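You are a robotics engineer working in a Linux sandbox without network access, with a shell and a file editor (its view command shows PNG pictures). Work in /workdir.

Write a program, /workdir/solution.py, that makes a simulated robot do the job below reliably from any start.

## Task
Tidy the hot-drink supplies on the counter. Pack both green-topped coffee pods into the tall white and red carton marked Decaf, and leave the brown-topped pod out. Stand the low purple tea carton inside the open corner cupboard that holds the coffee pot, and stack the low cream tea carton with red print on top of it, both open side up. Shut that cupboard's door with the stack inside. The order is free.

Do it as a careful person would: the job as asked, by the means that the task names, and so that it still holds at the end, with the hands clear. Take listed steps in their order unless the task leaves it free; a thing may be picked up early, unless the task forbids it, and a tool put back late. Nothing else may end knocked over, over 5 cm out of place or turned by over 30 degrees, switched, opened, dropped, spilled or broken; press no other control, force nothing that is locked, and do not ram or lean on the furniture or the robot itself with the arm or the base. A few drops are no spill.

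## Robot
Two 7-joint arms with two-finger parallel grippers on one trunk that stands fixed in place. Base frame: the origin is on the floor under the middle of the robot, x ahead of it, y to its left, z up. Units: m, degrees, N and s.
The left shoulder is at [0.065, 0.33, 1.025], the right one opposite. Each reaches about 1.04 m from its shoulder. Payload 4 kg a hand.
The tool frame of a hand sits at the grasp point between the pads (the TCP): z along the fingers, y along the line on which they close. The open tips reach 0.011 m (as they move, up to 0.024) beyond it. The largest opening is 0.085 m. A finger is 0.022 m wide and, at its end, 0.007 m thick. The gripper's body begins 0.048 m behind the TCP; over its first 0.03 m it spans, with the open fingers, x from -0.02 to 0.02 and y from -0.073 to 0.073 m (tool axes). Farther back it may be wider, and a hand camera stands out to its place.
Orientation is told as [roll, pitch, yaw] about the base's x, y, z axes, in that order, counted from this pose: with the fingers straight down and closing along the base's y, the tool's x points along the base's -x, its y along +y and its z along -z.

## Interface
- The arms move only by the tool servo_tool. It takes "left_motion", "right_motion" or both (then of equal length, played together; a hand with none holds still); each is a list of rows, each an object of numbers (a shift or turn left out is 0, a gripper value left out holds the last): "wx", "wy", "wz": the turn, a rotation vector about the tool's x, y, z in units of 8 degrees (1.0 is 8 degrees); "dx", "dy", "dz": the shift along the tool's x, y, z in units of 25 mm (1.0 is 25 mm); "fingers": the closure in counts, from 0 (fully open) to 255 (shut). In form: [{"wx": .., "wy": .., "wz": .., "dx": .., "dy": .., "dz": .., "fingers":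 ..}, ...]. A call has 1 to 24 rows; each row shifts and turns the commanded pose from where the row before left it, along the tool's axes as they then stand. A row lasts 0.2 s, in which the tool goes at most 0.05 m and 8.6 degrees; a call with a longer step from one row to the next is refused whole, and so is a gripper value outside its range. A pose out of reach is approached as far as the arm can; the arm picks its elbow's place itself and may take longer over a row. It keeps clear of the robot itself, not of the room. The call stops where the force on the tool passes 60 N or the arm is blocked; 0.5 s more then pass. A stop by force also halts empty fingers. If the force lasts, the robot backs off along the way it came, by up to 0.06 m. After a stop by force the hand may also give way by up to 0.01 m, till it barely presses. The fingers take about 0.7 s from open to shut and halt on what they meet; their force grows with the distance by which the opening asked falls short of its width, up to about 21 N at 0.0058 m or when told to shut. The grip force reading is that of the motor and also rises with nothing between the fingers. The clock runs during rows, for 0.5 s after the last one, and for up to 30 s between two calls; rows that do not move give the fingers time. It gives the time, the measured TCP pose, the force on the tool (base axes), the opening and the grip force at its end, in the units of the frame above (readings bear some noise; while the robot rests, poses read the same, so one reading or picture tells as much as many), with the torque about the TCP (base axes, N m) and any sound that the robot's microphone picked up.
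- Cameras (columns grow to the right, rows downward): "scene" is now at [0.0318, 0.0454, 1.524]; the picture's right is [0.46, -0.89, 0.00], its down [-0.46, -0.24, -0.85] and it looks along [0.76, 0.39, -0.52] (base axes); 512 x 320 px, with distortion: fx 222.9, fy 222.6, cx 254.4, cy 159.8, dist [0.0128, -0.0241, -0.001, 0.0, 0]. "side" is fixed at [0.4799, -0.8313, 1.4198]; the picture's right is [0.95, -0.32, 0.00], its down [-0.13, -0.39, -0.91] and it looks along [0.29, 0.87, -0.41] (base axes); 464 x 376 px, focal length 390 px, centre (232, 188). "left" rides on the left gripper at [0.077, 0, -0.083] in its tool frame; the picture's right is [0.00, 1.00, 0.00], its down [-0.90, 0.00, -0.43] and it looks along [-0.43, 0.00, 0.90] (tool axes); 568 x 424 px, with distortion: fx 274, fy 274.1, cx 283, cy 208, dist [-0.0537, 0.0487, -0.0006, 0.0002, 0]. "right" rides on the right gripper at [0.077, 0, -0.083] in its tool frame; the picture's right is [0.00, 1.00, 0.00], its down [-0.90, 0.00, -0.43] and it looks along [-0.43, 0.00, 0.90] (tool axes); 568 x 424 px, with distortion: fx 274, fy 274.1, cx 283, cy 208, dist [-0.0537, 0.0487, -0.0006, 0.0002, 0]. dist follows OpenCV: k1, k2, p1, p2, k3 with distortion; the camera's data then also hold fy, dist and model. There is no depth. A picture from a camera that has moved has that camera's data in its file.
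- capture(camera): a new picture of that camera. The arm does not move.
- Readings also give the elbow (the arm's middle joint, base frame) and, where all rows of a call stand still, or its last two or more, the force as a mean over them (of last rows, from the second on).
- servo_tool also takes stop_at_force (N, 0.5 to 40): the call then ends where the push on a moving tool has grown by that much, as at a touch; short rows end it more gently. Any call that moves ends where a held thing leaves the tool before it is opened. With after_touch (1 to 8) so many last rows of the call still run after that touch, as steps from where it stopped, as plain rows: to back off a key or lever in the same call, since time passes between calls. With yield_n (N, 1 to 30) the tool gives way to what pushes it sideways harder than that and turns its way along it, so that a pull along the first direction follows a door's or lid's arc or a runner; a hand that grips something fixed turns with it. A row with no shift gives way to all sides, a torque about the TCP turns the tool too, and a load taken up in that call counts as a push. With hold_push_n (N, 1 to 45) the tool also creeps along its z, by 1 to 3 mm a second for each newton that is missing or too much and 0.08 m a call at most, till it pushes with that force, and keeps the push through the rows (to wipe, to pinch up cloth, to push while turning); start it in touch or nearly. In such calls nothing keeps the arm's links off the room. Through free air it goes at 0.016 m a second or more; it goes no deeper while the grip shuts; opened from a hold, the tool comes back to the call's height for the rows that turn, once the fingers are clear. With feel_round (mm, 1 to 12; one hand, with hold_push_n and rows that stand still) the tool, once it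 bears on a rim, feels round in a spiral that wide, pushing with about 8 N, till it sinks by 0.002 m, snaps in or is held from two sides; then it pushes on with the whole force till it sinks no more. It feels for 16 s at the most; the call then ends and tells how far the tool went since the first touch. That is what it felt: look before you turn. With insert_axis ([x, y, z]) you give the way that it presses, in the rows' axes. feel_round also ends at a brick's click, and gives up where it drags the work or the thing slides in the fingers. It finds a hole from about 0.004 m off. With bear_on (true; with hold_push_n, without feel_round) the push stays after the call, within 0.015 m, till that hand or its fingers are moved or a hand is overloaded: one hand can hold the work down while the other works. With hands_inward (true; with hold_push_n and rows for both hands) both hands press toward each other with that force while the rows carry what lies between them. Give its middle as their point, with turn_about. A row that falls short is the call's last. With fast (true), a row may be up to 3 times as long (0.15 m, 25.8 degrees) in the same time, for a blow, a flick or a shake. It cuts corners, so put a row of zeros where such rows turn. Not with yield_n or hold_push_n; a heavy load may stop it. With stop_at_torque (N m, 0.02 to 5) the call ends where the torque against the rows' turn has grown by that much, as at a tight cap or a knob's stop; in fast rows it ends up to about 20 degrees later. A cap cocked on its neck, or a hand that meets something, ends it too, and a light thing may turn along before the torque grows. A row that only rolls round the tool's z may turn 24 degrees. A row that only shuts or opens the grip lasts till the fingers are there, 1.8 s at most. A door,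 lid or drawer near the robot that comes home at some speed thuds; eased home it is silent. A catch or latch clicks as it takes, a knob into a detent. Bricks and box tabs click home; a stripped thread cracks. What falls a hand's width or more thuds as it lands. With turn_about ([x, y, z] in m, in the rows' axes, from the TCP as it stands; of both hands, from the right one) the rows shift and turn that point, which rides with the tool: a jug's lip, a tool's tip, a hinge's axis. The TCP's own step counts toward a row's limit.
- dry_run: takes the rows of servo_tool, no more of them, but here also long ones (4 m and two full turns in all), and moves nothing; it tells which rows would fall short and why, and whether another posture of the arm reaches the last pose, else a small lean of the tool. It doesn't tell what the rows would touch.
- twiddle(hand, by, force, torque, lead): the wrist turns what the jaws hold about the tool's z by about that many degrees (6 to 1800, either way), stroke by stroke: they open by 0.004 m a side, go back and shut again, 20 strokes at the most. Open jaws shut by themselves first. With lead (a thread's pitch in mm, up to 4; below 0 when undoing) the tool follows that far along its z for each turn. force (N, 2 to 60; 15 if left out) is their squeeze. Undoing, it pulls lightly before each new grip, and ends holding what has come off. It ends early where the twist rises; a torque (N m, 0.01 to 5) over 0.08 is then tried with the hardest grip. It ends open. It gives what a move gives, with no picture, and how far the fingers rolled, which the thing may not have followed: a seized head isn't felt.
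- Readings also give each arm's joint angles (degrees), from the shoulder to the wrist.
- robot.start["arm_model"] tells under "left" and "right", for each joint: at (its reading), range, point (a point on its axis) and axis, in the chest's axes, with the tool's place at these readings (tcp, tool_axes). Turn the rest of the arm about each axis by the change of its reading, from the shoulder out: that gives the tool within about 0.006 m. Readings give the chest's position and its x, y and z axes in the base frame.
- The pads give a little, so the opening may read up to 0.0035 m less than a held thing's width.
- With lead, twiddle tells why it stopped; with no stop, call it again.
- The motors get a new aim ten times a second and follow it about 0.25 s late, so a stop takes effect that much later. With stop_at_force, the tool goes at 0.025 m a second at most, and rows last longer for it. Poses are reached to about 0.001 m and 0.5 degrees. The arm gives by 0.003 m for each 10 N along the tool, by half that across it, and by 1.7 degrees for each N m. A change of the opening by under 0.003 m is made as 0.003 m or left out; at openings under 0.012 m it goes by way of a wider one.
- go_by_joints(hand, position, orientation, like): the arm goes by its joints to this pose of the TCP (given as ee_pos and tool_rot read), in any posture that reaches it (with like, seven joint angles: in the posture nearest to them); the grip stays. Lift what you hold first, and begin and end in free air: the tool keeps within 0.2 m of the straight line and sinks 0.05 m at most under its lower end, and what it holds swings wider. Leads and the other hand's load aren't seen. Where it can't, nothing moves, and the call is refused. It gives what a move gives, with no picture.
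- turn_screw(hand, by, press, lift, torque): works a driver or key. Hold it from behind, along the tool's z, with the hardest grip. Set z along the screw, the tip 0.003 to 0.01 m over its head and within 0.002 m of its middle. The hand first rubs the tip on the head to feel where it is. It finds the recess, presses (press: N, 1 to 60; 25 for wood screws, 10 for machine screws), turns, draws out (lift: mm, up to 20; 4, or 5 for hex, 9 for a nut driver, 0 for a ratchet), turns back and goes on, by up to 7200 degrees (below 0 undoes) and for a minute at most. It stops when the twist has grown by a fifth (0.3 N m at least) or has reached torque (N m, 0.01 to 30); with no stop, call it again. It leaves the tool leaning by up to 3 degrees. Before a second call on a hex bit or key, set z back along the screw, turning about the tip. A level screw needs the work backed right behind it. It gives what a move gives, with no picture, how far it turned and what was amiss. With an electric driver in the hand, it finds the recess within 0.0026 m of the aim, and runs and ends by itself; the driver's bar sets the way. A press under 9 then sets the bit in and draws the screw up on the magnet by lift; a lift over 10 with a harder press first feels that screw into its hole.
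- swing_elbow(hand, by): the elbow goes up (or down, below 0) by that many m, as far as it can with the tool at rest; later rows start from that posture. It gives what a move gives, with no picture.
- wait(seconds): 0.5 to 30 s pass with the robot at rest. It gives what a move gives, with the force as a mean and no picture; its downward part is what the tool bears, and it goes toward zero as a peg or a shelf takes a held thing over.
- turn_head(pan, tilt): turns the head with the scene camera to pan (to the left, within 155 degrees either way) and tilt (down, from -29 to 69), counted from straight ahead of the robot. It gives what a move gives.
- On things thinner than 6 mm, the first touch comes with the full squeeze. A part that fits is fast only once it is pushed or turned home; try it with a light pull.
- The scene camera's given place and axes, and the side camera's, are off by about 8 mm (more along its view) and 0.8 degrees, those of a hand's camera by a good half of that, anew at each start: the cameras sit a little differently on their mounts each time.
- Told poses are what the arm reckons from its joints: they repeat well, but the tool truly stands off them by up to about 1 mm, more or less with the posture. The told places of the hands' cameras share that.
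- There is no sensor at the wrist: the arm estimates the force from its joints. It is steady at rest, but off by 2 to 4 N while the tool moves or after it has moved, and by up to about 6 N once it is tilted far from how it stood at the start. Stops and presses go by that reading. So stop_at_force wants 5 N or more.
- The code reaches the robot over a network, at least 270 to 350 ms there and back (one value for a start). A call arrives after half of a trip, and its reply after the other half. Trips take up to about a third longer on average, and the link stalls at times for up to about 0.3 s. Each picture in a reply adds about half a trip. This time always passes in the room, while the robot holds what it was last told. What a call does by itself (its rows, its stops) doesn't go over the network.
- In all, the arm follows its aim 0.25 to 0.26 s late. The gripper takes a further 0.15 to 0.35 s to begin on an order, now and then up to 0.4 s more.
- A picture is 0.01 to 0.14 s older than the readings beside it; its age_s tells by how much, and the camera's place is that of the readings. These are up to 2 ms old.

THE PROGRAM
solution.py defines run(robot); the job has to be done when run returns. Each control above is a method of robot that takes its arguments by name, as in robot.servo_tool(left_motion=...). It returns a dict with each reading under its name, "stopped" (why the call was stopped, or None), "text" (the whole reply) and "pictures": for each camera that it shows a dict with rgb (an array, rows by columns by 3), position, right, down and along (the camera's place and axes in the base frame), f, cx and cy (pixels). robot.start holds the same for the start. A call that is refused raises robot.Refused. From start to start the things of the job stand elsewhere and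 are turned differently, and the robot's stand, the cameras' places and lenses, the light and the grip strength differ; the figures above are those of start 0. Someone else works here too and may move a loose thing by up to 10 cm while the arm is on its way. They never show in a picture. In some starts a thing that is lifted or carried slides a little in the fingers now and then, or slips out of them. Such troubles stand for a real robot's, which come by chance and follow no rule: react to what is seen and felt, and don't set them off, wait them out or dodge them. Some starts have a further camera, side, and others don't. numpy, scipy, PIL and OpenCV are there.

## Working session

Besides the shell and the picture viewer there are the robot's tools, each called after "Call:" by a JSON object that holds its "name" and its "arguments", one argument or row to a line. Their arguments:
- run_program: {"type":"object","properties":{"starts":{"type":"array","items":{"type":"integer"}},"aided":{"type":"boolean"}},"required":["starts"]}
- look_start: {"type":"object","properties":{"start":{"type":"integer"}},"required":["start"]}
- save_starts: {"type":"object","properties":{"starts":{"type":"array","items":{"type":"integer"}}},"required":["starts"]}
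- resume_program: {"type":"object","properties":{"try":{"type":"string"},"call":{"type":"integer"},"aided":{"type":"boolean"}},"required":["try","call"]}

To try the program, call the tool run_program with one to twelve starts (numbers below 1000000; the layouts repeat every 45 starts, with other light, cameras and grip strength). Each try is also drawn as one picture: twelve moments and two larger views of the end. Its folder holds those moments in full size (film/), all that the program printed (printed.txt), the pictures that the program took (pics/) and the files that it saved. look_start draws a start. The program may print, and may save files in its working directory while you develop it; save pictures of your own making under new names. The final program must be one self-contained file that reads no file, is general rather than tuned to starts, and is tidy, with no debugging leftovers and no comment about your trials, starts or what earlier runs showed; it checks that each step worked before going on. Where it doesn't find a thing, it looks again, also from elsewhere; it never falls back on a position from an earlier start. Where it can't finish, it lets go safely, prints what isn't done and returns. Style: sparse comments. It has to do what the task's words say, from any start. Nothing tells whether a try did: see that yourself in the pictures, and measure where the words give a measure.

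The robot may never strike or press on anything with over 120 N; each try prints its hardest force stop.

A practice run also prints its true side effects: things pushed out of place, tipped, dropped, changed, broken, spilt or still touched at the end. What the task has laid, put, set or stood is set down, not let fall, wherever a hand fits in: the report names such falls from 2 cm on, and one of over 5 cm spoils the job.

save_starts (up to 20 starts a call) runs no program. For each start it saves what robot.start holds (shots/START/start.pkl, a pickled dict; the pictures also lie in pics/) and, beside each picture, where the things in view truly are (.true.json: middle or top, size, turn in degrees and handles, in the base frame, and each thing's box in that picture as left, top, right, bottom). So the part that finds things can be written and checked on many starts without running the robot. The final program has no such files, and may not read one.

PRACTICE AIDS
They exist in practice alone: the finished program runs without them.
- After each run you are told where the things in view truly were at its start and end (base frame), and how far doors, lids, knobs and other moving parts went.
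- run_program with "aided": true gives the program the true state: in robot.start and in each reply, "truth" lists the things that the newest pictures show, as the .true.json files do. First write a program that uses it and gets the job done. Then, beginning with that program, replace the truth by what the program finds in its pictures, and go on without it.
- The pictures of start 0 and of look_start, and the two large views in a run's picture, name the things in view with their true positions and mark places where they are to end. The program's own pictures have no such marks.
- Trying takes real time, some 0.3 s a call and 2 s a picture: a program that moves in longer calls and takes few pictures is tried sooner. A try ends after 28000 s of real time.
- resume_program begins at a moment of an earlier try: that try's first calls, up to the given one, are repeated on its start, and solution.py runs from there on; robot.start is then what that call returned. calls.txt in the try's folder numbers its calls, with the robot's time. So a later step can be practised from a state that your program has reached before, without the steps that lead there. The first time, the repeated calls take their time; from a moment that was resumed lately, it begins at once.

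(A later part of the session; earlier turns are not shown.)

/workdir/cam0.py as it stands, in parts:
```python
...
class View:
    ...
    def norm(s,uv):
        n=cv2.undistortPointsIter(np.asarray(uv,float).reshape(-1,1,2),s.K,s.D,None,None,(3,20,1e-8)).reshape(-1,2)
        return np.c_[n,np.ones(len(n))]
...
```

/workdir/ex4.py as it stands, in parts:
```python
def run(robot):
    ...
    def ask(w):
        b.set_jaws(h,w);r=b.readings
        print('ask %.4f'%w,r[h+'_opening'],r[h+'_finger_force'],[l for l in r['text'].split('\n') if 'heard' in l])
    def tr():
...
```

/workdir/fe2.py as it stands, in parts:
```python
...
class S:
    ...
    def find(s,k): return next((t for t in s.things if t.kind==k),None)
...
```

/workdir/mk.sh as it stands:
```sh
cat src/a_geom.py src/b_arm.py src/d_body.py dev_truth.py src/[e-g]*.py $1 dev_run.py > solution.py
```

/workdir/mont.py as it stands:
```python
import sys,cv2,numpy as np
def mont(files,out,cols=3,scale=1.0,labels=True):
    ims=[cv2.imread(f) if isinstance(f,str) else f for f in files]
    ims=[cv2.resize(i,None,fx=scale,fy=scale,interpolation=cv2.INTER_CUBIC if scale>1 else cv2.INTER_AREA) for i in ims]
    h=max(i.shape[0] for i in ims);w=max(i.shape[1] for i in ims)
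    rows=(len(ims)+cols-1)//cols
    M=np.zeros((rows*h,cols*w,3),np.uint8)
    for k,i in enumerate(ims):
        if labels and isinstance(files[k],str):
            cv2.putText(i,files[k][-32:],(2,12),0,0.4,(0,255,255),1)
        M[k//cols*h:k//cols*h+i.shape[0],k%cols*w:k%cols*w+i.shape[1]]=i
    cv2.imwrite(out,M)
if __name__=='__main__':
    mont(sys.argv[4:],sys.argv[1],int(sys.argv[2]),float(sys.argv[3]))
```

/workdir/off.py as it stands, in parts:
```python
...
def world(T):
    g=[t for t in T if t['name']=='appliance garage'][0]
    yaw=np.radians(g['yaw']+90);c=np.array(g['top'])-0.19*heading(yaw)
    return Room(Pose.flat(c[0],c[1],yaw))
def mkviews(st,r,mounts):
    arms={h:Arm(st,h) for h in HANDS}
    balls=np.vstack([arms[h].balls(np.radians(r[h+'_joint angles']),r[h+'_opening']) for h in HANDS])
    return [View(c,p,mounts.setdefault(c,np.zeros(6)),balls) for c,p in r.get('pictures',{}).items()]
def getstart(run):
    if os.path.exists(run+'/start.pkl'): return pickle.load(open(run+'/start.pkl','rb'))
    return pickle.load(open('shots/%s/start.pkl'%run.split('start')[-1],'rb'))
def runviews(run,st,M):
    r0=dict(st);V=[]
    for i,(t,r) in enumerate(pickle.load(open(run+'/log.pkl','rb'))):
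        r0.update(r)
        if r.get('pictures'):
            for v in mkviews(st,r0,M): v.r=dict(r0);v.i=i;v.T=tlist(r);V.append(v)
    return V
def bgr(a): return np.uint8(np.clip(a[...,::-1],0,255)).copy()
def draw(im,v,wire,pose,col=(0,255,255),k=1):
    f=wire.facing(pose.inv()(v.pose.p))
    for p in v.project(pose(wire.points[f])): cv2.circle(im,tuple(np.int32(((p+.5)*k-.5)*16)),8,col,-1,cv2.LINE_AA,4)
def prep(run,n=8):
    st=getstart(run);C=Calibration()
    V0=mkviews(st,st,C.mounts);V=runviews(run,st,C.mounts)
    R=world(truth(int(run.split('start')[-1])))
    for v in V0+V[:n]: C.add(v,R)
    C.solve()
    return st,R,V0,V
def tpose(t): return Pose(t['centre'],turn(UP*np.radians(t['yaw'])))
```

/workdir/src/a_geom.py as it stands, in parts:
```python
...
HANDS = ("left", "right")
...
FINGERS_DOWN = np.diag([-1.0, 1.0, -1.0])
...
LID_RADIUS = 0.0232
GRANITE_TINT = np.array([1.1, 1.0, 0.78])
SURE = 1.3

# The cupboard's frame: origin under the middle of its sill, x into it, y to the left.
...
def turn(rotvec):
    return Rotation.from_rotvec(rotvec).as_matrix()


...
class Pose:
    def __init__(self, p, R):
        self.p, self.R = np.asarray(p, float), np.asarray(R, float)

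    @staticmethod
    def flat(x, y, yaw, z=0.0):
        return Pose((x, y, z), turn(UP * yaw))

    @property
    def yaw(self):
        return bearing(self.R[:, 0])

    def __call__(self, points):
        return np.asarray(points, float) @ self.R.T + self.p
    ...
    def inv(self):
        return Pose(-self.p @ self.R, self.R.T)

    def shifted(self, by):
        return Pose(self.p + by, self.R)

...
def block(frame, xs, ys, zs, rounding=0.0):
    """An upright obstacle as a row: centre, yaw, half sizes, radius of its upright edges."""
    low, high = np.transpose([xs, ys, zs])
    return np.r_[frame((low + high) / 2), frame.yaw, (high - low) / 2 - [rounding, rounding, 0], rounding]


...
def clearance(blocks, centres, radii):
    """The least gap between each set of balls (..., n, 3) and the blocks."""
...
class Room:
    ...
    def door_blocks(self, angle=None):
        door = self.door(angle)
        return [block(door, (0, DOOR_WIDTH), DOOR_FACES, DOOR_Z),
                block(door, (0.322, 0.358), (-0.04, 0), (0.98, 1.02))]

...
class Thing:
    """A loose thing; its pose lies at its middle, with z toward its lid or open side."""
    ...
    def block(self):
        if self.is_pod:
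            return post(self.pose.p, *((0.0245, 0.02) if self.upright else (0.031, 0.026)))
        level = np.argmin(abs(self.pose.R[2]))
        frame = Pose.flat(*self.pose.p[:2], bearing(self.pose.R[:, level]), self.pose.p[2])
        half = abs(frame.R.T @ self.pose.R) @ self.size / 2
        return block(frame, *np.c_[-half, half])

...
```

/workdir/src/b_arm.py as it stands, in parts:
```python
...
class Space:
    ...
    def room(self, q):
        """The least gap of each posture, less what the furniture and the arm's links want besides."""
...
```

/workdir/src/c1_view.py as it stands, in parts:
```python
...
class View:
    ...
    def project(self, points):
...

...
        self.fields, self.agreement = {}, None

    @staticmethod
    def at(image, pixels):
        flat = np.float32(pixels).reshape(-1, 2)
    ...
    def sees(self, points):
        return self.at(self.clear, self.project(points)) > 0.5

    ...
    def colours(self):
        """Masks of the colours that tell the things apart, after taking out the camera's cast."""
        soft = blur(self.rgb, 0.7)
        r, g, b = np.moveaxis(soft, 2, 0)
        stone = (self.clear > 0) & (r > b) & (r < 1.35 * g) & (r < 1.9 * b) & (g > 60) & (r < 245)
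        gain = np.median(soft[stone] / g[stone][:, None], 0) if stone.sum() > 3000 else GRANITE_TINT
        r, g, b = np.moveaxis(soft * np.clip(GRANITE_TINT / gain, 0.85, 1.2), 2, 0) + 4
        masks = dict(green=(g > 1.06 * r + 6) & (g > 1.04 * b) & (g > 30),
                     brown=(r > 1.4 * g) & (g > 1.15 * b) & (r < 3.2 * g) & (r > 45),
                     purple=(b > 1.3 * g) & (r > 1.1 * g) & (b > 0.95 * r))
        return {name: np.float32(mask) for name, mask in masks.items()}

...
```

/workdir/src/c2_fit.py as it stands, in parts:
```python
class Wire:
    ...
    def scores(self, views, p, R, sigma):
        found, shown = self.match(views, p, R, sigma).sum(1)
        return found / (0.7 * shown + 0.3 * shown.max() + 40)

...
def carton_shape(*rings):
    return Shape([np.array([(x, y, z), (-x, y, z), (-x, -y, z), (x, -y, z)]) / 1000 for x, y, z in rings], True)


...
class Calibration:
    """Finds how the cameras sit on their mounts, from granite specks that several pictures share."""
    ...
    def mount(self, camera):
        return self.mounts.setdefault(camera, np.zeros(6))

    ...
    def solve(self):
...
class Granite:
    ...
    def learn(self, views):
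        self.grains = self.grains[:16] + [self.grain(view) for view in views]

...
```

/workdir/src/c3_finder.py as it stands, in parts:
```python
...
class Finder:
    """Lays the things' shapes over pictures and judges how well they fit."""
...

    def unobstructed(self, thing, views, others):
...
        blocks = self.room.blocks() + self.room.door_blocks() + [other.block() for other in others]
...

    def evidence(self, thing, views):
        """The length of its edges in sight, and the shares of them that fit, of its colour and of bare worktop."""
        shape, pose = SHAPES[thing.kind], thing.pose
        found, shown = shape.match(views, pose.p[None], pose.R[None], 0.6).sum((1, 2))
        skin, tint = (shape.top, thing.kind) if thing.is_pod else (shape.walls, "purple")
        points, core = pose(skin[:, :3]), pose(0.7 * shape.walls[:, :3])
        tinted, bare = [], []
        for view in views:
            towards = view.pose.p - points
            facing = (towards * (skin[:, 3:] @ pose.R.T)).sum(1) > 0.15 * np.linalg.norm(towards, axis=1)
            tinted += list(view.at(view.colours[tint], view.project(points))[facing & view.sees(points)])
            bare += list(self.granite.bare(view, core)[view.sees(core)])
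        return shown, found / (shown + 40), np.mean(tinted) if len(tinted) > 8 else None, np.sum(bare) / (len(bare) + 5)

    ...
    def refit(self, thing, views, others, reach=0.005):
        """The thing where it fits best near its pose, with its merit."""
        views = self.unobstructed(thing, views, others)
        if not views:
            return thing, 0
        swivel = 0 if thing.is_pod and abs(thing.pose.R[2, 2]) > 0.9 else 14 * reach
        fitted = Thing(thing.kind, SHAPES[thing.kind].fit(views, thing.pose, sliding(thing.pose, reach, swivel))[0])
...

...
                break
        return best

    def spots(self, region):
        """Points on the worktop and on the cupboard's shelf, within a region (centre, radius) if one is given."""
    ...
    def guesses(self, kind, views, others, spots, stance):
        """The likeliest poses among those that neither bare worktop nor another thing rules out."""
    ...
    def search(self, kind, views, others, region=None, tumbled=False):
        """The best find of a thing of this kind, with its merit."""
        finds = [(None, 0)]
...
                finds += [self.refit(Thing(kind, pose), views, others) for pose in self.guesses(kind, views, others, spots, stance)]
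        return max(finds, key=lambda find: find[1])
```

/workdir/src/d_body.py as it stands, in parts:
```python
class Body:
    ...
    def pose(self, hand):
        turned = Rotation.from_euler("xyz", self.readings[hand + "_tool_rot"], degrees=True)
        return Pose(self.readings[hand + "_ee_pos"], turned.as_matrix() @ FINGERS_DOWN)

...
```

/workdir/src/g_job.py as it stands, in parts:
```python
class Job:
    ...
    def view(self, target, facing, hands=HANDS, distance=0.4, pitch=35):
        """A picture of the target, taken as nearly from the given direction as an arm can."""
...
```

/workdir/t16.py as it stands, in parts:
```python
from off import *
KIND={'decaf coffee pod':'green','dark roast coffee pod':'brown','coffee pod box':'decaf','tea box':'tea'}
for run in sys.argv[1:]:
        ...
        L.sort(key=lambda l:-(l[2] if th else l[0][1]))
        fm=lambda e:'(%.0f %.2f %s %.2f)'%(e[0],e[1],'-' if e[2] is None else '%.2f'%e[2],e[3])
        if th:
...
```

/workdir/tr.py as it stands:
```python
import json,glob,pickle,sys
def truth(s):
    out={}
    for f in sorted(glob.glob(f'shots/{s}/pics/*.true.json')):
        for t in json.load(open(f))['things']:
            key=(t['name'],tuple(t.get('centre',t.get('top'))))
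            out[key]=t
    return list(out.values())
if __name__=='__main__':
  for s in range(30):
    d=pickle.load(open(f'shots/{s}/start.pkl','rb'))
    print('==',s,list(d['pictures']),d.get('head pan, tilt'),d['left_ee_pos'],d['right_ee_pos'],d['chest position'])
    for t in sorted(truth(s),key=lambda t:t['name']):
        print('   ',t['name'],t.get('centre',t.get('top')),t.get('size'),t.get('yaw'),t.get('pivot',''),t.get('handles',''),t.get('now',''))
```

```bash
cd /workdir; python3 - <<'E'
s=open('src/d2_finder.py').read()
old=s[s.index("    def unobstructed"):s.index("    def evidence")]
new='''    def unobstructed(self, thing, views, others):
        """The views in which furniture and other things leave a good part of the thing in sight."""
        blocks = self.room.blocks() + self.room.door_blocks() + [other.block() for other in others]
        points, share = thing.pose(SHAPES[thing.kind].walls[::5, :3]), np.linspace(0.1, 1, 50)[:, None]
        return [view for view in views if view.sees(points).any()
                and (clearance(blocks, view.pose.p + share * (points[:, None] - view.pose.p), 0) > -0.008).mean() > 0.4]

'''
s=s.replace(old,new)
s=s.replace('''        return fitted, self.merit(fitted, views)

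    def spots''','''        overlaps = clearance([other.block() for other in others], fitted.pose.p[None], 0) < 0.008
        return fitted, -1 if overlaps else self.merit(fitted, views)

    def refit_held(self, thing, views, tool):
        """The same for a thing between the fingers, where it can slide and pivot."""
        best = thing, 0
        for pivot in (0, 0.2, -0.2, 0.4, -0.4):
            pose = tool * Pose((0, 0, 0), turn((0, pivot, 0))) * tool.inv() * thing.pose
            local = pose.inv() * tool
            shifts, turns = (local.R * (0.004, 0.001, 0.004)).T, (local.R * (0.02, 0.07, 0.02)).T
            freedom = np.block([[shifts, np.zeros((3, 3))], [np.cross(local.p, turns), turns]])
            fitted = Thing(thing.kind, SHAPES[thing.kind].fit(views, pose, freedom, count=200)[0])
            best = max(best, (fitted, self.merit(fitted, views)), key=lambda find: find[1])
            if best[1] > 3 * SURE:
                break
        return best

    def spots''')
s=s.replace('''        finds = [(None, 0)]
        for spots, stance in itertools.product(self.spots(region), stances(kind, tumbled)):
            if len(spots):
                finds += [self.refit(Thing(kind, pose), views, others) for pose in self.guesses(kind, views, others, spots, stance)]
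''','''        finds = [(None, 0)]
        for spots in self.spots(region):
            for stance in stances(kind, tumbled) if len(spots) and max(merit for _, merit in finds) < 3 * SURE else ():
                finds += [self.refit(Thing(kind, pose), views, others) for pose in self.guesses(kind, views, others, spots, stance)]
''')
open('src/d2_finder.py','w').write(s)
s=open('src/a_geom.py').read()
s=s.replace("GRANITE_TINT = np.array([1.1, 1.0, 0.78])\n","GRANITE_TINT = np.array([1.1, 1.0, 0.78])\nSURE = 1.3\n")
open('src/a_geom.py','w').write(s)
s=open('src/c1_view.py').read()
s=s.replace('''    @staticmethod
    def at(''','''    def hide(self, points):
        """Blanks out the body that spans these points."""
        outline = cv2.convexHull(np.int32(self.project(points)))
        cv2.fillPoly(self.clear, [outline], 0)
        cv2.polylines(self.clear, [outline], True, 0, 9)
        self.fields, self.agreement = {}, None

    @staticmethod
    def at(''')
s=s.replace("np.float32(mask) * self.clear for name","np.float32(mask) for name")
open('src/c1_view.py','w').write(s)
E
mv src/d2_finder.py src/c3_finder.py
cat > t17.py <<'E'
from off import *
KIND={'decaf coffee pod':'green','dark roast coffee pod':'brown','coffee pod box':'decaf','tea box':'tea'}
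fm=lambda e:'(%.0f %.2f %s %.2f)'%(e[0],e[1],'-' if e[2] is None else '%.2f'%e[2],e[3])
rng=np.random.default_rng(1)
def toolpose(r,h): return Pose(r[h+'_ee_pos'],Rotation.from_euler('xyz',r[h+'_tool_rot'],degrees=True).as_matrix()@FINGERS_DOWN)
for run in sys.argv[1:]:
    st,R,V0,V=prep(run);F=Finder(R);F.granite.learn(V[:8]);ims=[]
    for v in V[8:]:
        tool=toolpose(v.r,v.camera);op=v.r[v.camera+'_opening'];TH=[]
        for t in v.T:
            if t['name'] not in KIND: continue
            k=KIND[t['name']];P=tpose(t)
            if k=='tea': k='purple' if v.at(v.colours['purple'],v.project(P(SHAPES['cream'].walls[:,:3]))).mean()>0.06 else 'cream'
            if t['tilt']>150: P=P*Pose((0,0,0),turn((np.pi,0,0)))
            TH.append((Thing(k,P),t))
        TH.sort(key=lambda a:np.linalg.norm(a[0].pose.p-tool.p))
        im=bgr(v.rgb);out=''
        for n,(th,t) in enumerate(TH):
            held=n==0 and op<0.069 and op>0.001 and np.linalg.norm(th.pose.p-tool.p)<0.09 and v.r[v.camera+'_finger_force']>3
            oth=[o for o,_ in TH if o is not th]
            if held:
                g,m=F.refit_held(Thing(th.kind,th.pose.shifted(tool.R@[0.003,0,-0.003])),[v],tool)
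                out+=' HELD %s %.1f %s tilt %.0f/%.0f %s'%(th.kind,m,((g.pose.p-th.pose.p)*1000).round(1),np.degrees(np.arccos(g.pose.R[2,2])),t['tilt'],fm(F.evidence(g,[v])))
                draw(im,v,SHAPES[th.kind],g.pose,(0,0,255));v.hide(g.pose(SHAPES[th.kind].points))
            elif F.unobstructed(th,[v],oth):
                g,m=F.refit(Thing(th.kind,th.pose.shifted(np.r_[rng.normal(0,0.003,2),0])),[v],oth)
                e=np.linalg.norm(g.pose.p-th.pose.p)*1000
                out+=' | %s %.1f e%.0f'%(th.kind,m,e)+(' '+fm(F.evidence(th,[v])) if m<SURE or e>3 else '')
                draw(im,v,SHAPES[th.kind],g.pose)
        print(v.i,out);cv2.putText(im,str(v.i),(5,20),0,0.7,(0,255,255),2);ims.append(im);v.fields={};v.__dict__.pop('colours',None)
    for k in range(0,len(ims),12): mont(ims[k:k+12],'v/f%d.png'%(k//12),4,0.8)
E
timeout 550 python3 t17.py runs/015_start0
```

```text
29  | green 3.7 e0 | cream 3.0 e2 | purple 2.9 e1 | decaf 3.9 e1
32  | green -1.0 e1 (128 0.23 0.95 0.58) | purple 3.4 e0 | cream 4.3 e2 | decaf 1.7 e3
35  HELD green 1.4 [-1.1  0.6  2.4] tilt 2/1 (103 0.30 0.93 0.00) | purple 3.5 e0 | cream 3.2 e0 | decaf 2.3 e1
37  HELD green 1.4 [-1.4  0.4  4.1] tilt 3/0 (106 0.30 0.94 0.00) | decaf 1.6 e7 (160 0.18 - 0.00) | purple 4.0 e1
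39  HELD green 1.6 [-2.1 -0.2  4.3] tilt 2/1 (94 0.32 0.91 0.00) | decaf 2.5 e8 (152 0.16 - 0.00) | purple 2.8 e1
46  | green 2.4 e1 | purple 5.0 e3 | cream 3.2 e1
49  | green 0.7 e1 (136 0.18 0.92 0.00) | purple 2.9 e1 | cream 2.5 e9 (312 0.16 0.00 0.00)
52  HELD green 1.4 [-0.3 -0.3  1.9] tilt 3/0 (93 0.30 0.92 0.00) | purple 5.1 e2 | cream 3.4 e1
58  | cream 3.6 e1 | purple 4.2 e2 | green 1.8 e3 (143 0.15 - 0.00) | decaf 2.1 e6 (139 0.21 0.00 0.00)
60  | cream -1.0 e1 (580 0.35 0.00 0.53) | purple 4.4 e2 | green 1.3 e4 (141 0.14 - 0.00) | decaf 2.3 e8 (164 0.17 0.00 0.00)
64  | cream 1.9 e5 (349 0.27 0.00 0.00) | green 1.3 e3 | purple 3.0 e3 | brown 2.3 e3 (157 0.22 0.78 0.00) | decaf 3.9 e2
66  | cream 5.8 e0 | green 0.2 e4 (35 0.13 - 0.00) | purple 2.9 e2
68  | green 2.0 e2 | cream 4.1 e0 | purple 2.3 e1 | brown -0.2 e7 (53 0.07 - 0.55) | decaf 3.5 e2
70  | green 1.2 e1 (164 0.22 - 0.00) | brown 3.1 e1 | cream 4.2 e1 | purple 2.3 e1 | decaf 4.7 e1
73 
75 
80  | green 2.8 e1 | purple 3.4 e1 | cream 4.1 e1
83  | green 2.0 e1 | purple 3.4 e1 | cream 4.1 e5 (258 0.19 0.00 0.00)
86  HELD green 1.7 [ 2.9  2.1 -2.9] tilt 170/180 (192 0.28 - 0.00) | purple 3.6 e1 | cream 3.9 e2
88  HELD green 2.3 [ 3.4  0.8 -2.4] tilt 170/178 (152 0.35 - 0.00) | decaf 1.2 e6 (197 0.21 - 0.00) | purple 4.2 e1
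90  HELD green 2.1 [ 2.9  0.6 -2.9] tilt 170/179 (176 0.32 - 0.00) | decaf 0.8 e2 (60 0.19 - 0.00) | purple 2.8 e1
100  | purple 3.7 e3 | decaf -1.0 e16 (295 0.17 0.00 0.00)
103  | cream 3.2 e1
106  HELD purple 5.8 [-0.9  0.7 -9.7] tilt 6/0 (608 0.39 - 0.00) | decaf -1.0 e2 (166 0.18 - 0.11)
109  HELD cream 4.9 [ -1.4   0.9 -12.8] tilt 2/1 (587 0.36 0.00 0.00)
111  HELD cream 5.3 [ -1.4   0.7 -12.1] tilt 3/0 (625 0.37 0.00 0.00)
117  | purple 6.5 e2
121  | cream 6.6 e3 (835 0.23 0.00 0.13)
124  | cream 3.9 e4 (539 0.23 0.00 0.14)
127  HELD cream 4.0 [-0.3 -0.7 -5.4] tilt 3/0 (639 0.32 0.00 0.00)
130  HELD cream 4.8 [-1.4  0.1 -3.5] tilt 3/0 (544 0.36 0.00 0.00)
132  HELD cream 5.3 [ 0.6 -1.4 -1.8] tilt 2/0 (539 0.39 0.00 0.00) | purple 4.5 e1
135  HELD cream 5.2 [ 0.7 -1.7 -3.4] tilt 2/0 (545 0.38 0.00 0.00)
141  | cream 7.0 e3 (620 0.27 0.00 0.00) | purple 0.2 e11 (514 0.03 0.44 0.00)
```

View /workdir/v/f0.png

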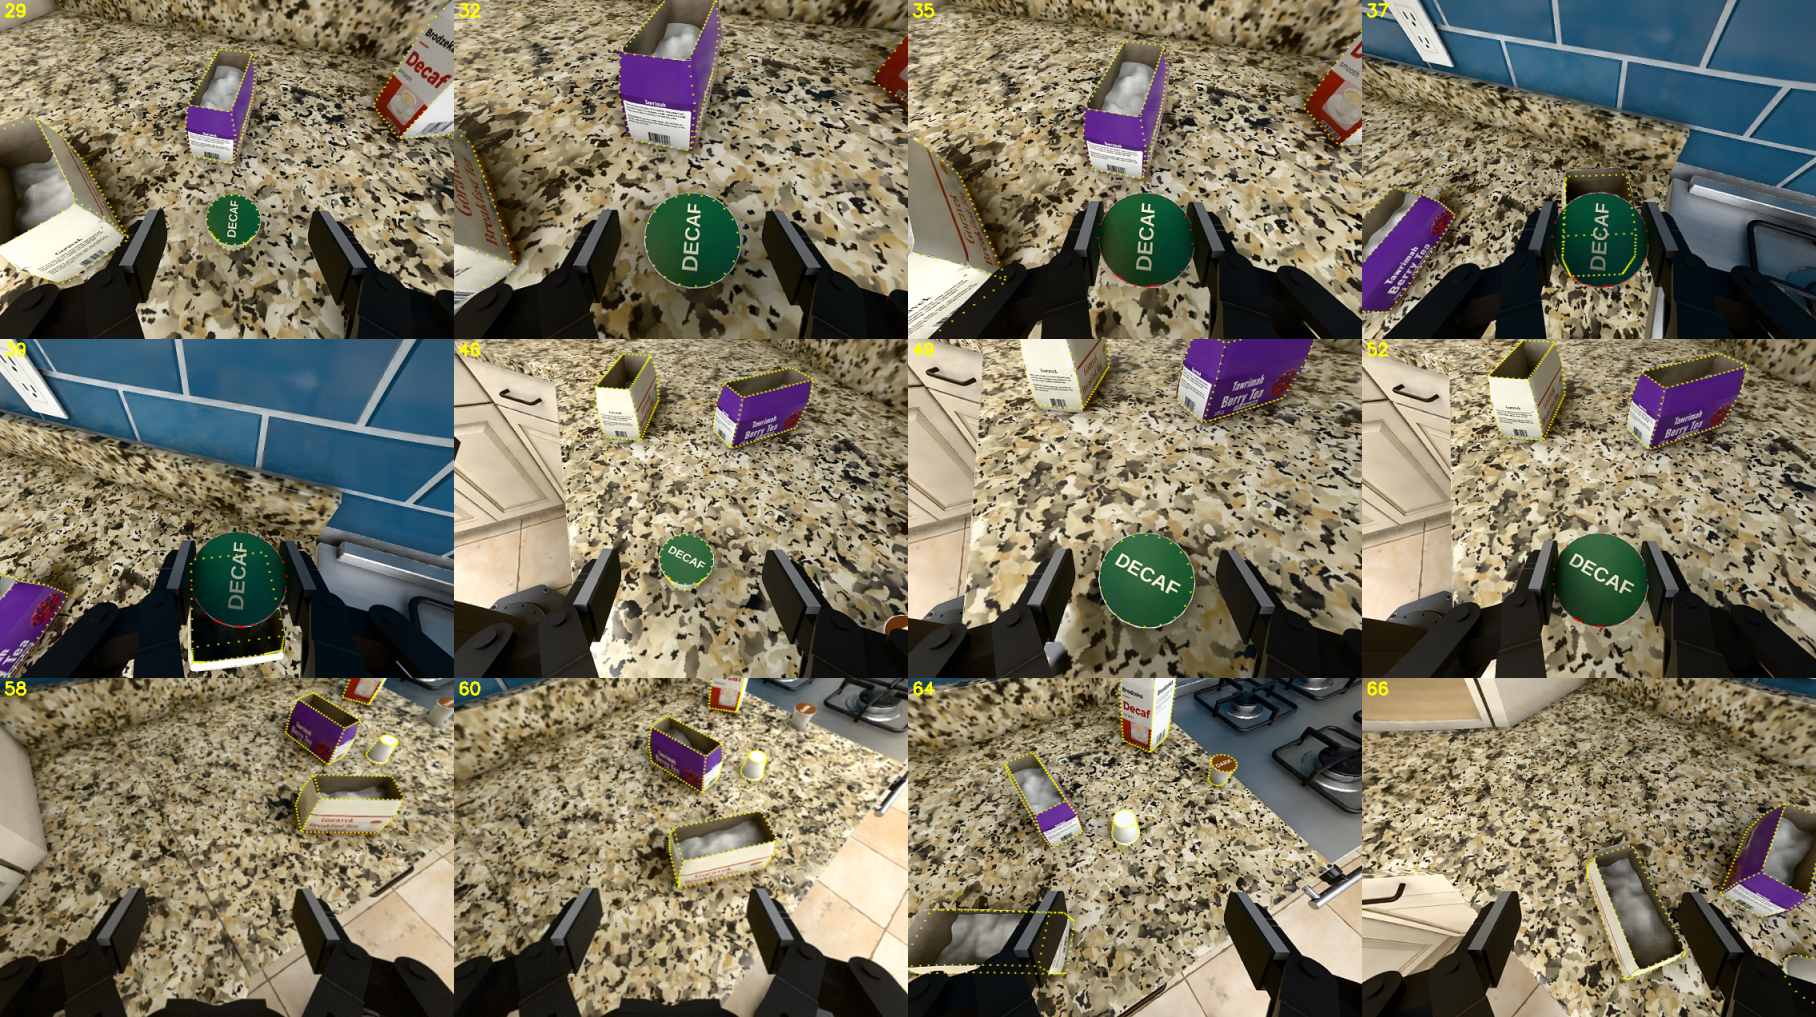

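View /workdir/v/f2.png

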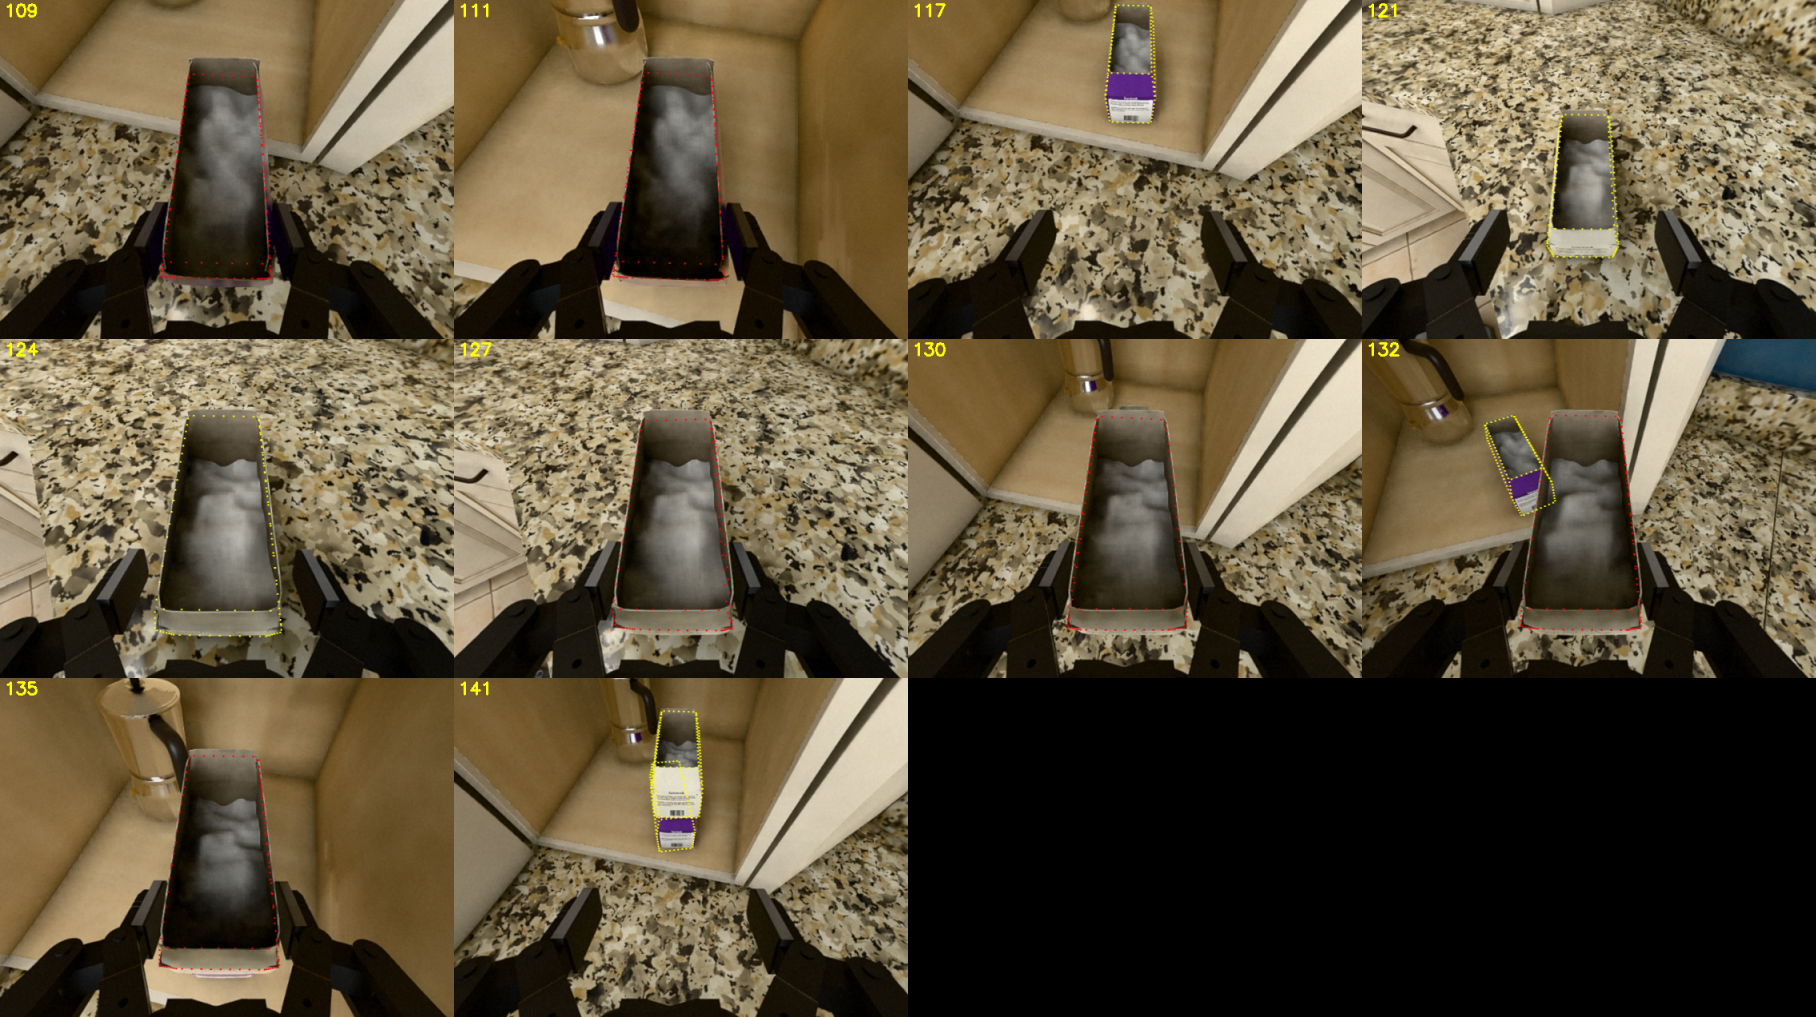

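```bash
cd /workdir; cat > t18.py <<'E'
from off import *
for run in sys.argv[1:]:
    st=getstart(run);C=Calibration()
    V0=mkviews(st,st,C.mounts);V=runviews(run,st,C.mounts)
    R=world(truth(int(run.split('start')[-1])))
    pr=lambda:print(run[-7:],len(C.seen),len(C.pairs),{k:np.r_[m[:3]*1000,np.degrees(m[3:])].round(1) for k,m in C.mounts.items() if k in HANDS})
    for v in V0+V[:8]: C.add(v,R)
    C.solve();pr()
    for v in V[8::2][:12]: C.add(v,R)
    C.solve();pr()
E
timeout 550 python3 t18.py runs/015_start0 runs/015_start5 runs/015_start24
```

```text
_start0 12 57 {'right': array([-4.6, -1. ,  4. ,  0.3, -0.4, -0.3]), 'left': array([ 1.3, -0.8, -7. ,  0.3,  0.5, -0.6])}
_start0 24 233 {'right': array([-5.5, -2.1,  2.9,  0.2, -0.3, -0.3]), 'left': array([-0.4, -2.9, -7.7,  0.2,  0.5, -0.7])}
_start5 12 58 {'right': array([ 2.6,  1.8, -7.6,  0. ,  0.4,  0.2]), 'left': array([ 1.5, -2.1,  2.7,  0.5, -0.1,  0.3])}
_start5 24 228 {'right': array([ 2.3,  0.2, -7.6, -0.1,  0.4,  0.2]), 'left': array([ 1.2, -1.5,  4.1,  0.5, -0. ,  0.3])}
start24 12 60 {'right': array([  1. ,  -2.8, -10.7,   0.1,   0.4,   0.3]), 'left': array([-3.1, -5.1, -2.2,  0.1, -0.3,  0.1])}
start24 21 189 {'right': array([  1.1,  -3.4, -10.8,   0. ,   0.4,   0.3]), 'left': array([-3.1, -4.7, -2.6,  0.2, -0.3,  0.1])}
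```

```bash
cd /workdir; cat > t19.py <<'E'
from off import *
ims=[]
for run in ('runs/015_start0','runs/015_start5','runs/015_start24'):
    st,R,V0,V=prep(run,14);F=Finder(R)
    tea0={}
    for v in V[8:]:
        ts=[t for t in v.T if t['name']=='tea box' and t['tilt']<1.5 and np.linalg.norm(v.pose.p-t['centre'])<0.17 and v.r[v.camera+'_opening']>0.07]
        for t in ts[:1]:
            P=tpose(t)
            if not v.sees(P.p): continue
            im=cv2.resize(bgr(v.rgb),None,fx=2,fy=2,interpolation=cv2.INTER_CUBIC);draw(im,v,SHAPES['purple'],P,k=2)
            im=im[:,368:768].copy();cv2.putText(im,'%s %d %d'%(run[-2:],v.i,t['yaw']),(5,20),0,0.7,(0,255,255),2);ims.append(im)
print(len(ims));mont(ims[:10],'v/m.png',5)
E
timeout 550 python3 t19.py
```

```text
10
```

View /workdir/v/m.png

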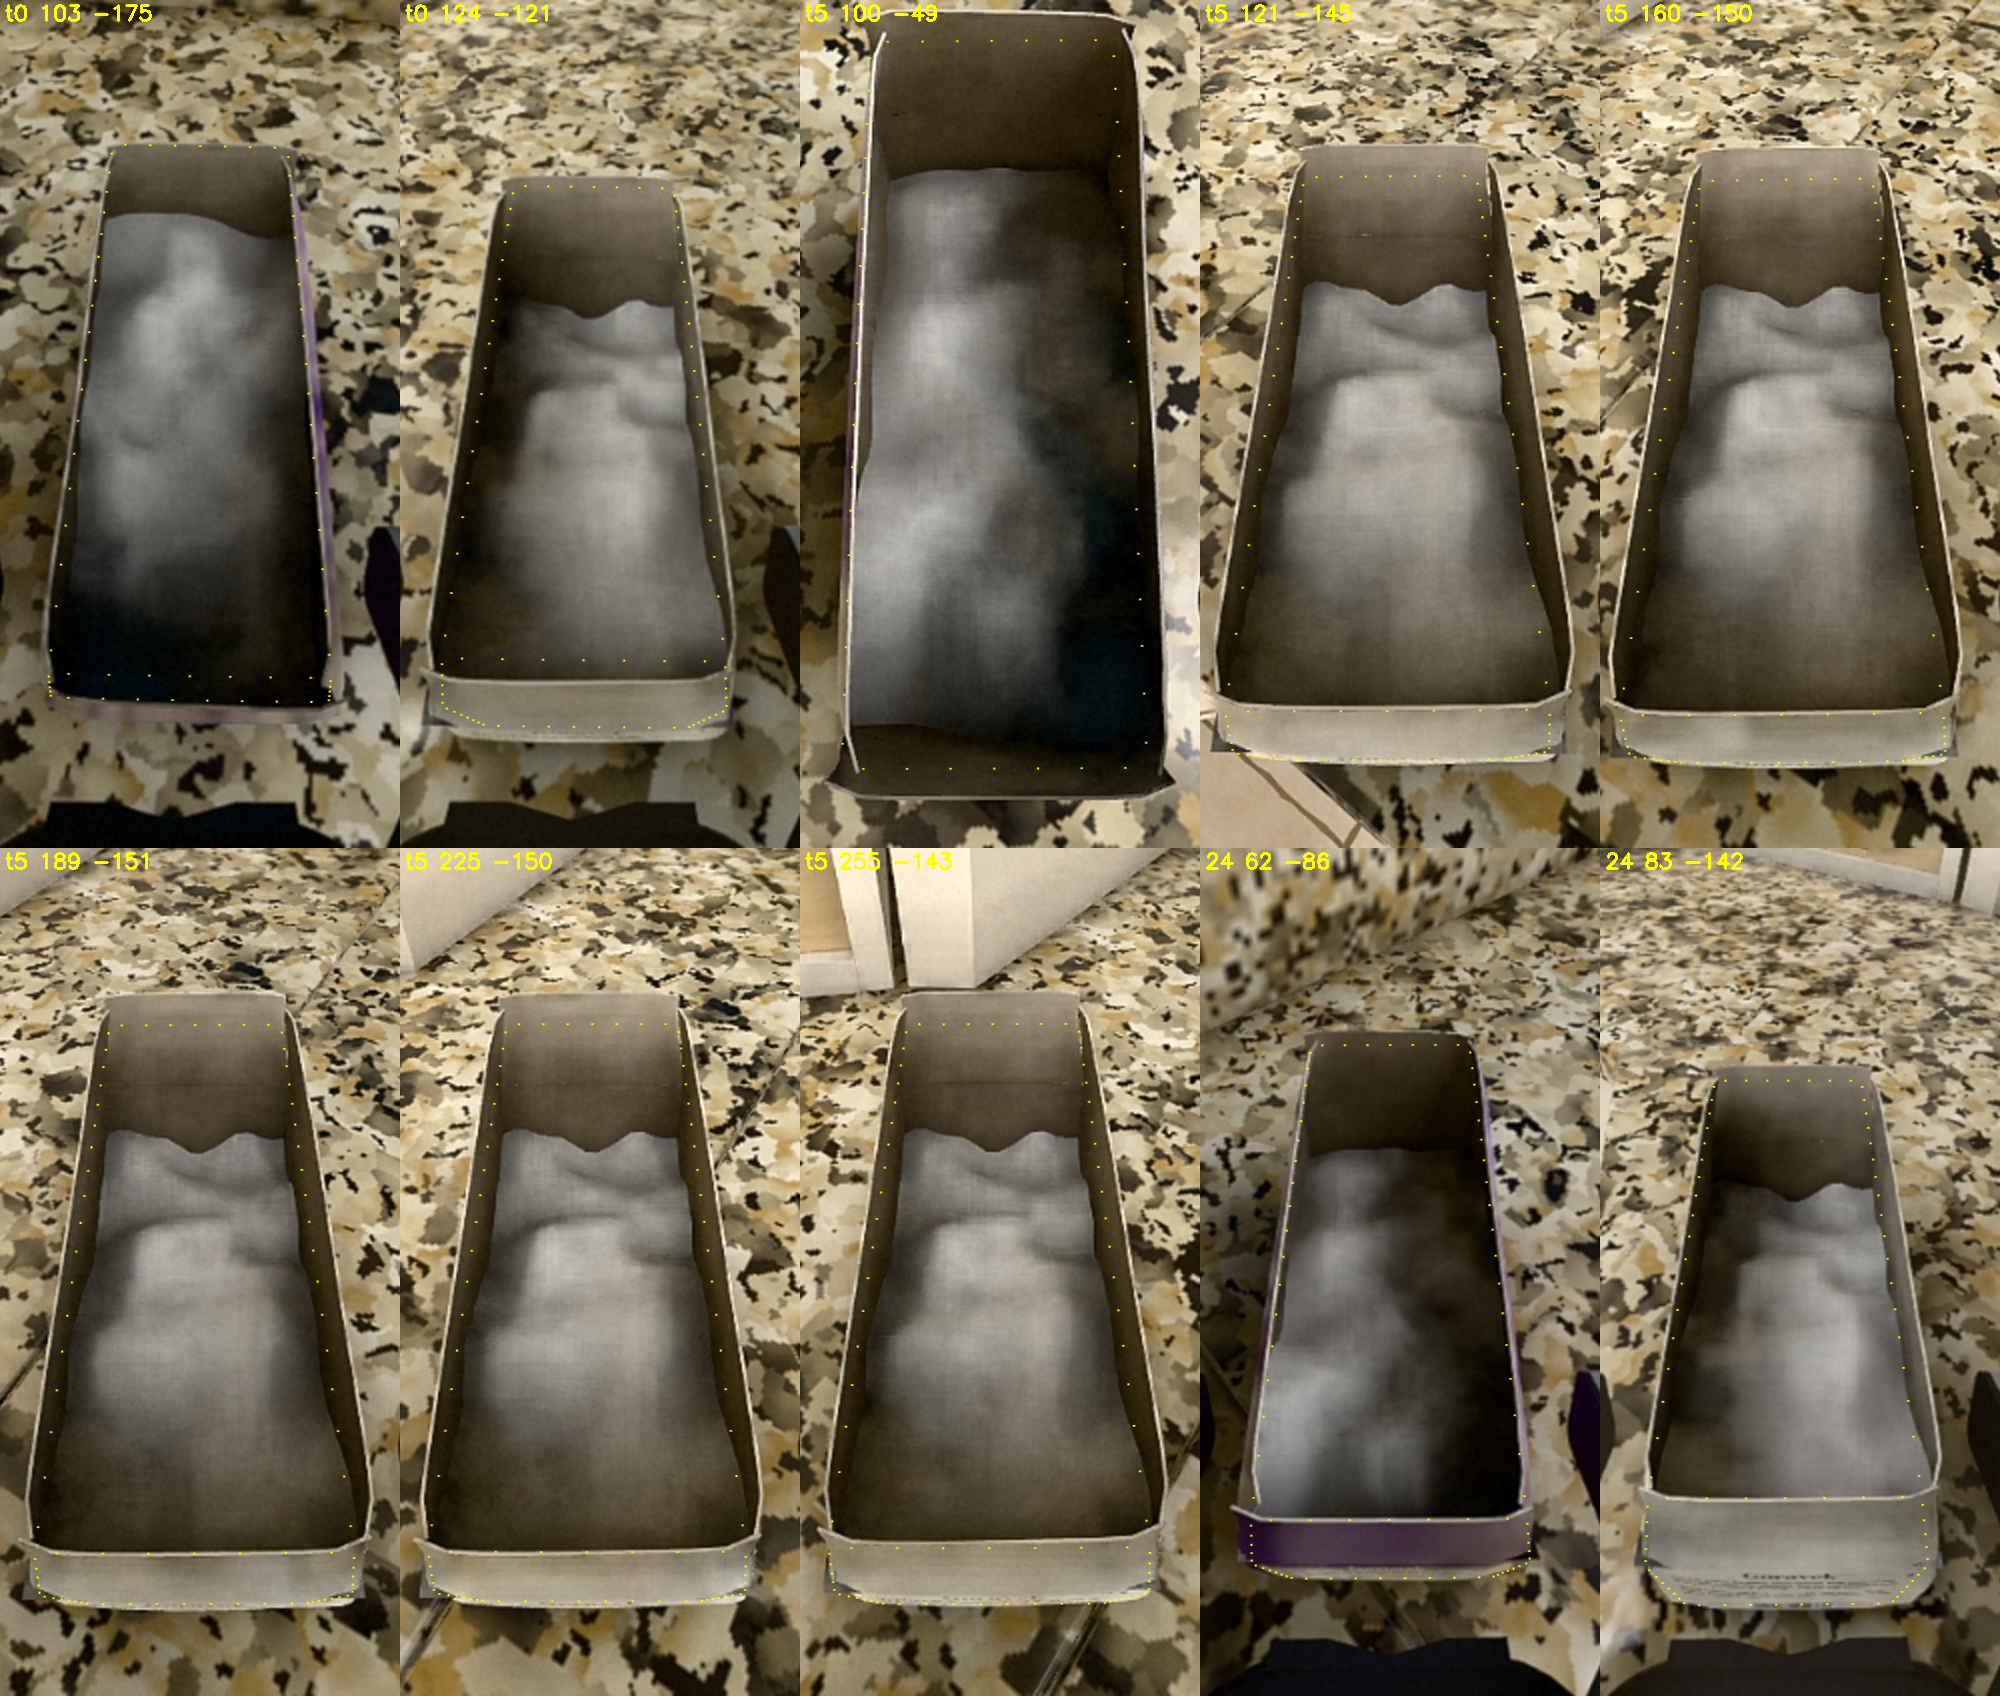

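```bash
cd /workdir; cat > t20.py <<'E'
from off import *
from scipy.optimize import minimize
I={'purple':[],'cream':[],'decaf':[]}
for run in ('runs/015_start0','runs/015_start5','runs/015_start24'):
    st,R,V0,V=prep(run,14)
    pur=[np.array(t['centre']) for v in V[2:8] for t in v.T if t['name']=='tea box' and v.at(v.colours['purple'],v.project(tpose(t)(SHAPES['cream'].walls[:,:3]))).mean()>0.2][0]
    cr=[np.array(t['centre']) for v in V[2:8] for t in v.T if t['name']=='tea box' and np.linalg.norm(pur-t['centre'])>0.05][0]
    n={'purple':0,'cream':0,'decaf':0}
    for j,v in enumerate(V):
        v.__dict__.pop('colours',None)
        for t in v.T:
            if t['name'] not in('tea box','coffee pod box') or t['tilt']>1 or v.r[v.camera+'_opening']<0.06: continue
            k='decaf' if t['name'][0]=='c' else 'purple' if np.linalg.norm(pur-t['centre'])<0.003 else 'cream' if np.linalg.norm(cr-t['centre'])<0.003 else None
            P=tpose(t);d=np.linalg.norm(v.pose.p-P.p)
            if k and v.sees(P(SHAPES[k].points)).mean()>0.8 and (d<0.3 or n[k]<4): I[k].append((P,v));n[k]+=d>0.3
for k,ins in I.items():
    a=np.array({'purple':[(68.2, 28, -39), (67.5, 29.3, 8), (64, 24, 41)],'cream':[(68, 31, -39), (67.8, 31.2, 11), (63, 25.5, 42)],'decaf':[(36.7, 36.7, -75), (38, 38, 26), (31.5, 31.5, 76)]}[k],float)
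    print(k,np.array([np.linalg.norm(v.pose.p-P.p) for P,v in ins]).round(2))
    def f(a,sg):
        w=carton_shape(*a);return np.mean([w.scores([v],P.p[None],P.R[None],sg)[0] for P,v in ins])
    for sg in (1.5,1.5,0.6):
        for idx in [((2,0),),((2,1),),((2,2),),((2,0),(2,2)),((2,1),(2,2)),((0,0),),((0,1),),((1,0),),((1,1),),((1,2),)]:
            c=[]
            for d in itertools.product((-2,-1,0,1,2) if sg>1 else (-1,-.5,0,.5,1),repeat=len(idx)):
                b=a.copy()
                for i,dd in zip(idx,d): b[i]+=dd
                c.append(b)
            a=max(c,key=lambda b:f(b,sg))
        print(k,sg,'%.3f'%f(a,sg),a.tolist())
E
timeout 550 python3 t20.py
```

```text
purple [0.54 0.53 0.39 0.41 0.23 0.27 0.2  0.24 0.15 0.48 0.42 0.48 0.43 0.3  0.45 0.45 0.64 0.56 0.24 0.16]
purple 1.5 0.289 [[67.2, 27.0, -39.0], [67.5, 31.3, 6.0], [63.0, 23.0, 40.0]]
purple 1.5 0.289 [[67.2, 27.0, -39.0], [67.5, 31.3, 6.0], [63.0, 23.0, 40.0]]
purple 0.6 0.281 [[67.7, 27.5, -39.0], [67.0, 31.3, 5.0], [63.0, 22.5, 40.0]]
cream [0.42 0.39 0.33 0.36 0.28 0.24 0.16 0.46 0.3  0.32 0.46 0.23 0.14 0.4  0.42 0.25 0.16]
cream 1.5 0.302 [[69.0, 29.0, -39.0], [67.8, 31.2, 9.0], [62.0, 24.5, 41.0]]
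cream 1.5 0.304 [[69.0, 27.0, -39.0], [67.8, 31.2, 7.0], [62.0, 24.5, 41.0]]
cream 0.6 0.295 [[69.0, 27.0, -39.0], [67.3, 31.7, 6.0], [62.0, 25.0, 41.0]]
decaf [0.48 0.43 0.43 0.4  0.45 0.5  0.54 0.42 0.55]
decaf 1.5 0.286 [[35.7, 36.7, -75.0], [38.0, 38.0, 28.0], [30.5, 31.5, 76.0]]
decaf 1.5 0.286 [[35.7, 36.7, -75.0], [38.0, 38.0, 30.0], [30.5, 31.5, 76.0]]
decaf 0.6 0.340 [[36.2, 37.2, -75.0], [37.5, 38.5, 30.0], [31.0, 32.0, 76.5]]
```

```bash
cd /workdir; cat > t21.py <<'E'
from off import *
ims=[]
for run in ('runs/015_start0','runs/015_start5','runs/015_start24'):
    st,R,V0,V=prep(run,14)
    for h in HANDS:
        v=[v for v in V if v.camera==h and v.r[h+'_opening']>0.084][1]
        tool=Pose(v.r[h+'_ee_pos'],Rotation.from_euler('xyz',v.r[h+'_tool_rot'],degrees=True).as_matrix()@FINGERS_DOWN)
        pts=tool([(x,s*y,z) for s in(-1,1) for x in(-.011,.011) for y in(.0426,.0496) for z in (0.011,-0.019)])
        im=cv2.resize(bgr(v.rgb*1.5),None,fx=3,fy=3,interpolation=cv2.INTER_CUBIC)
        for p in v.project(pts): cv2.circle(im,tuple(np.int32((p+.5)*3)),3,(0,255,255),-1)
        m=v.mount.copy();v.mount[:]=0
        for p in v.project(pts): cv2.circle(im,tuple(np.int32((p+.5)*3)),3,(0,0,255),-1)
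        v.mount[:]=m
        im=im[720:1120,350:1350].copy();cv2.putText(im,'%s %s %s'%(run[-2:],h,(m[:3]*1000).round(1)),(300,30),0,0.8,(255,0,0),2);ims.append(im)
        print(run,h,v.focal,v.centre,v.dist,[ (u.i,u.camera) for u in V if u.i in (100,103,121,124,62,83)])
mont(ims,'v/m.png',2)
E
timeout 550 python3 t21.py
```

```text
runs/015_start0 left [274.  274.1] [283. 208.] [-0.054  0.049 -0.001  0.     0.   ] [(83, 'right'), (100, 'left'), (103, 'left'), (121, 'left'), (124, 'left')]
runs/015_start0 right [274.  274.1] [283. 208.] [-0.054  0.049 -0.001  0.     0.   ] [(83, 'right'), (100, 'left'), (103, 'left'), (121, 'left'), (124, 'left')]
runs/015_start5 left [274.  274.1] [283. 208.] [-0.054  0.049 -0.001  0.     0.   ] [(83, 'right'), (100, 'left'), (103, 'left'), (121, 'left'), (124, 'left')]
runs/015_start5 right [274.  274.1] [283. 208.] [-0.054  0.049 -0.001  0.     0.   ] [(83, 'right'), (100, 'left'), (103, 'left'), (121, 'left'), (124, 'left')]Traceback (most recent call last):
  File "/workdir/t21.py", line 6, in <module>
    v=[v for v in V if v.camera==h and v.r[h+'_opening']>0.084][1]
      ~~~~~~~~~~~~~~~~~~~~~~~~~~~~~~~~~~~~~~~~~~~~~~~~~~~~~~~~~^^^
IndexError: list index out of range
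```

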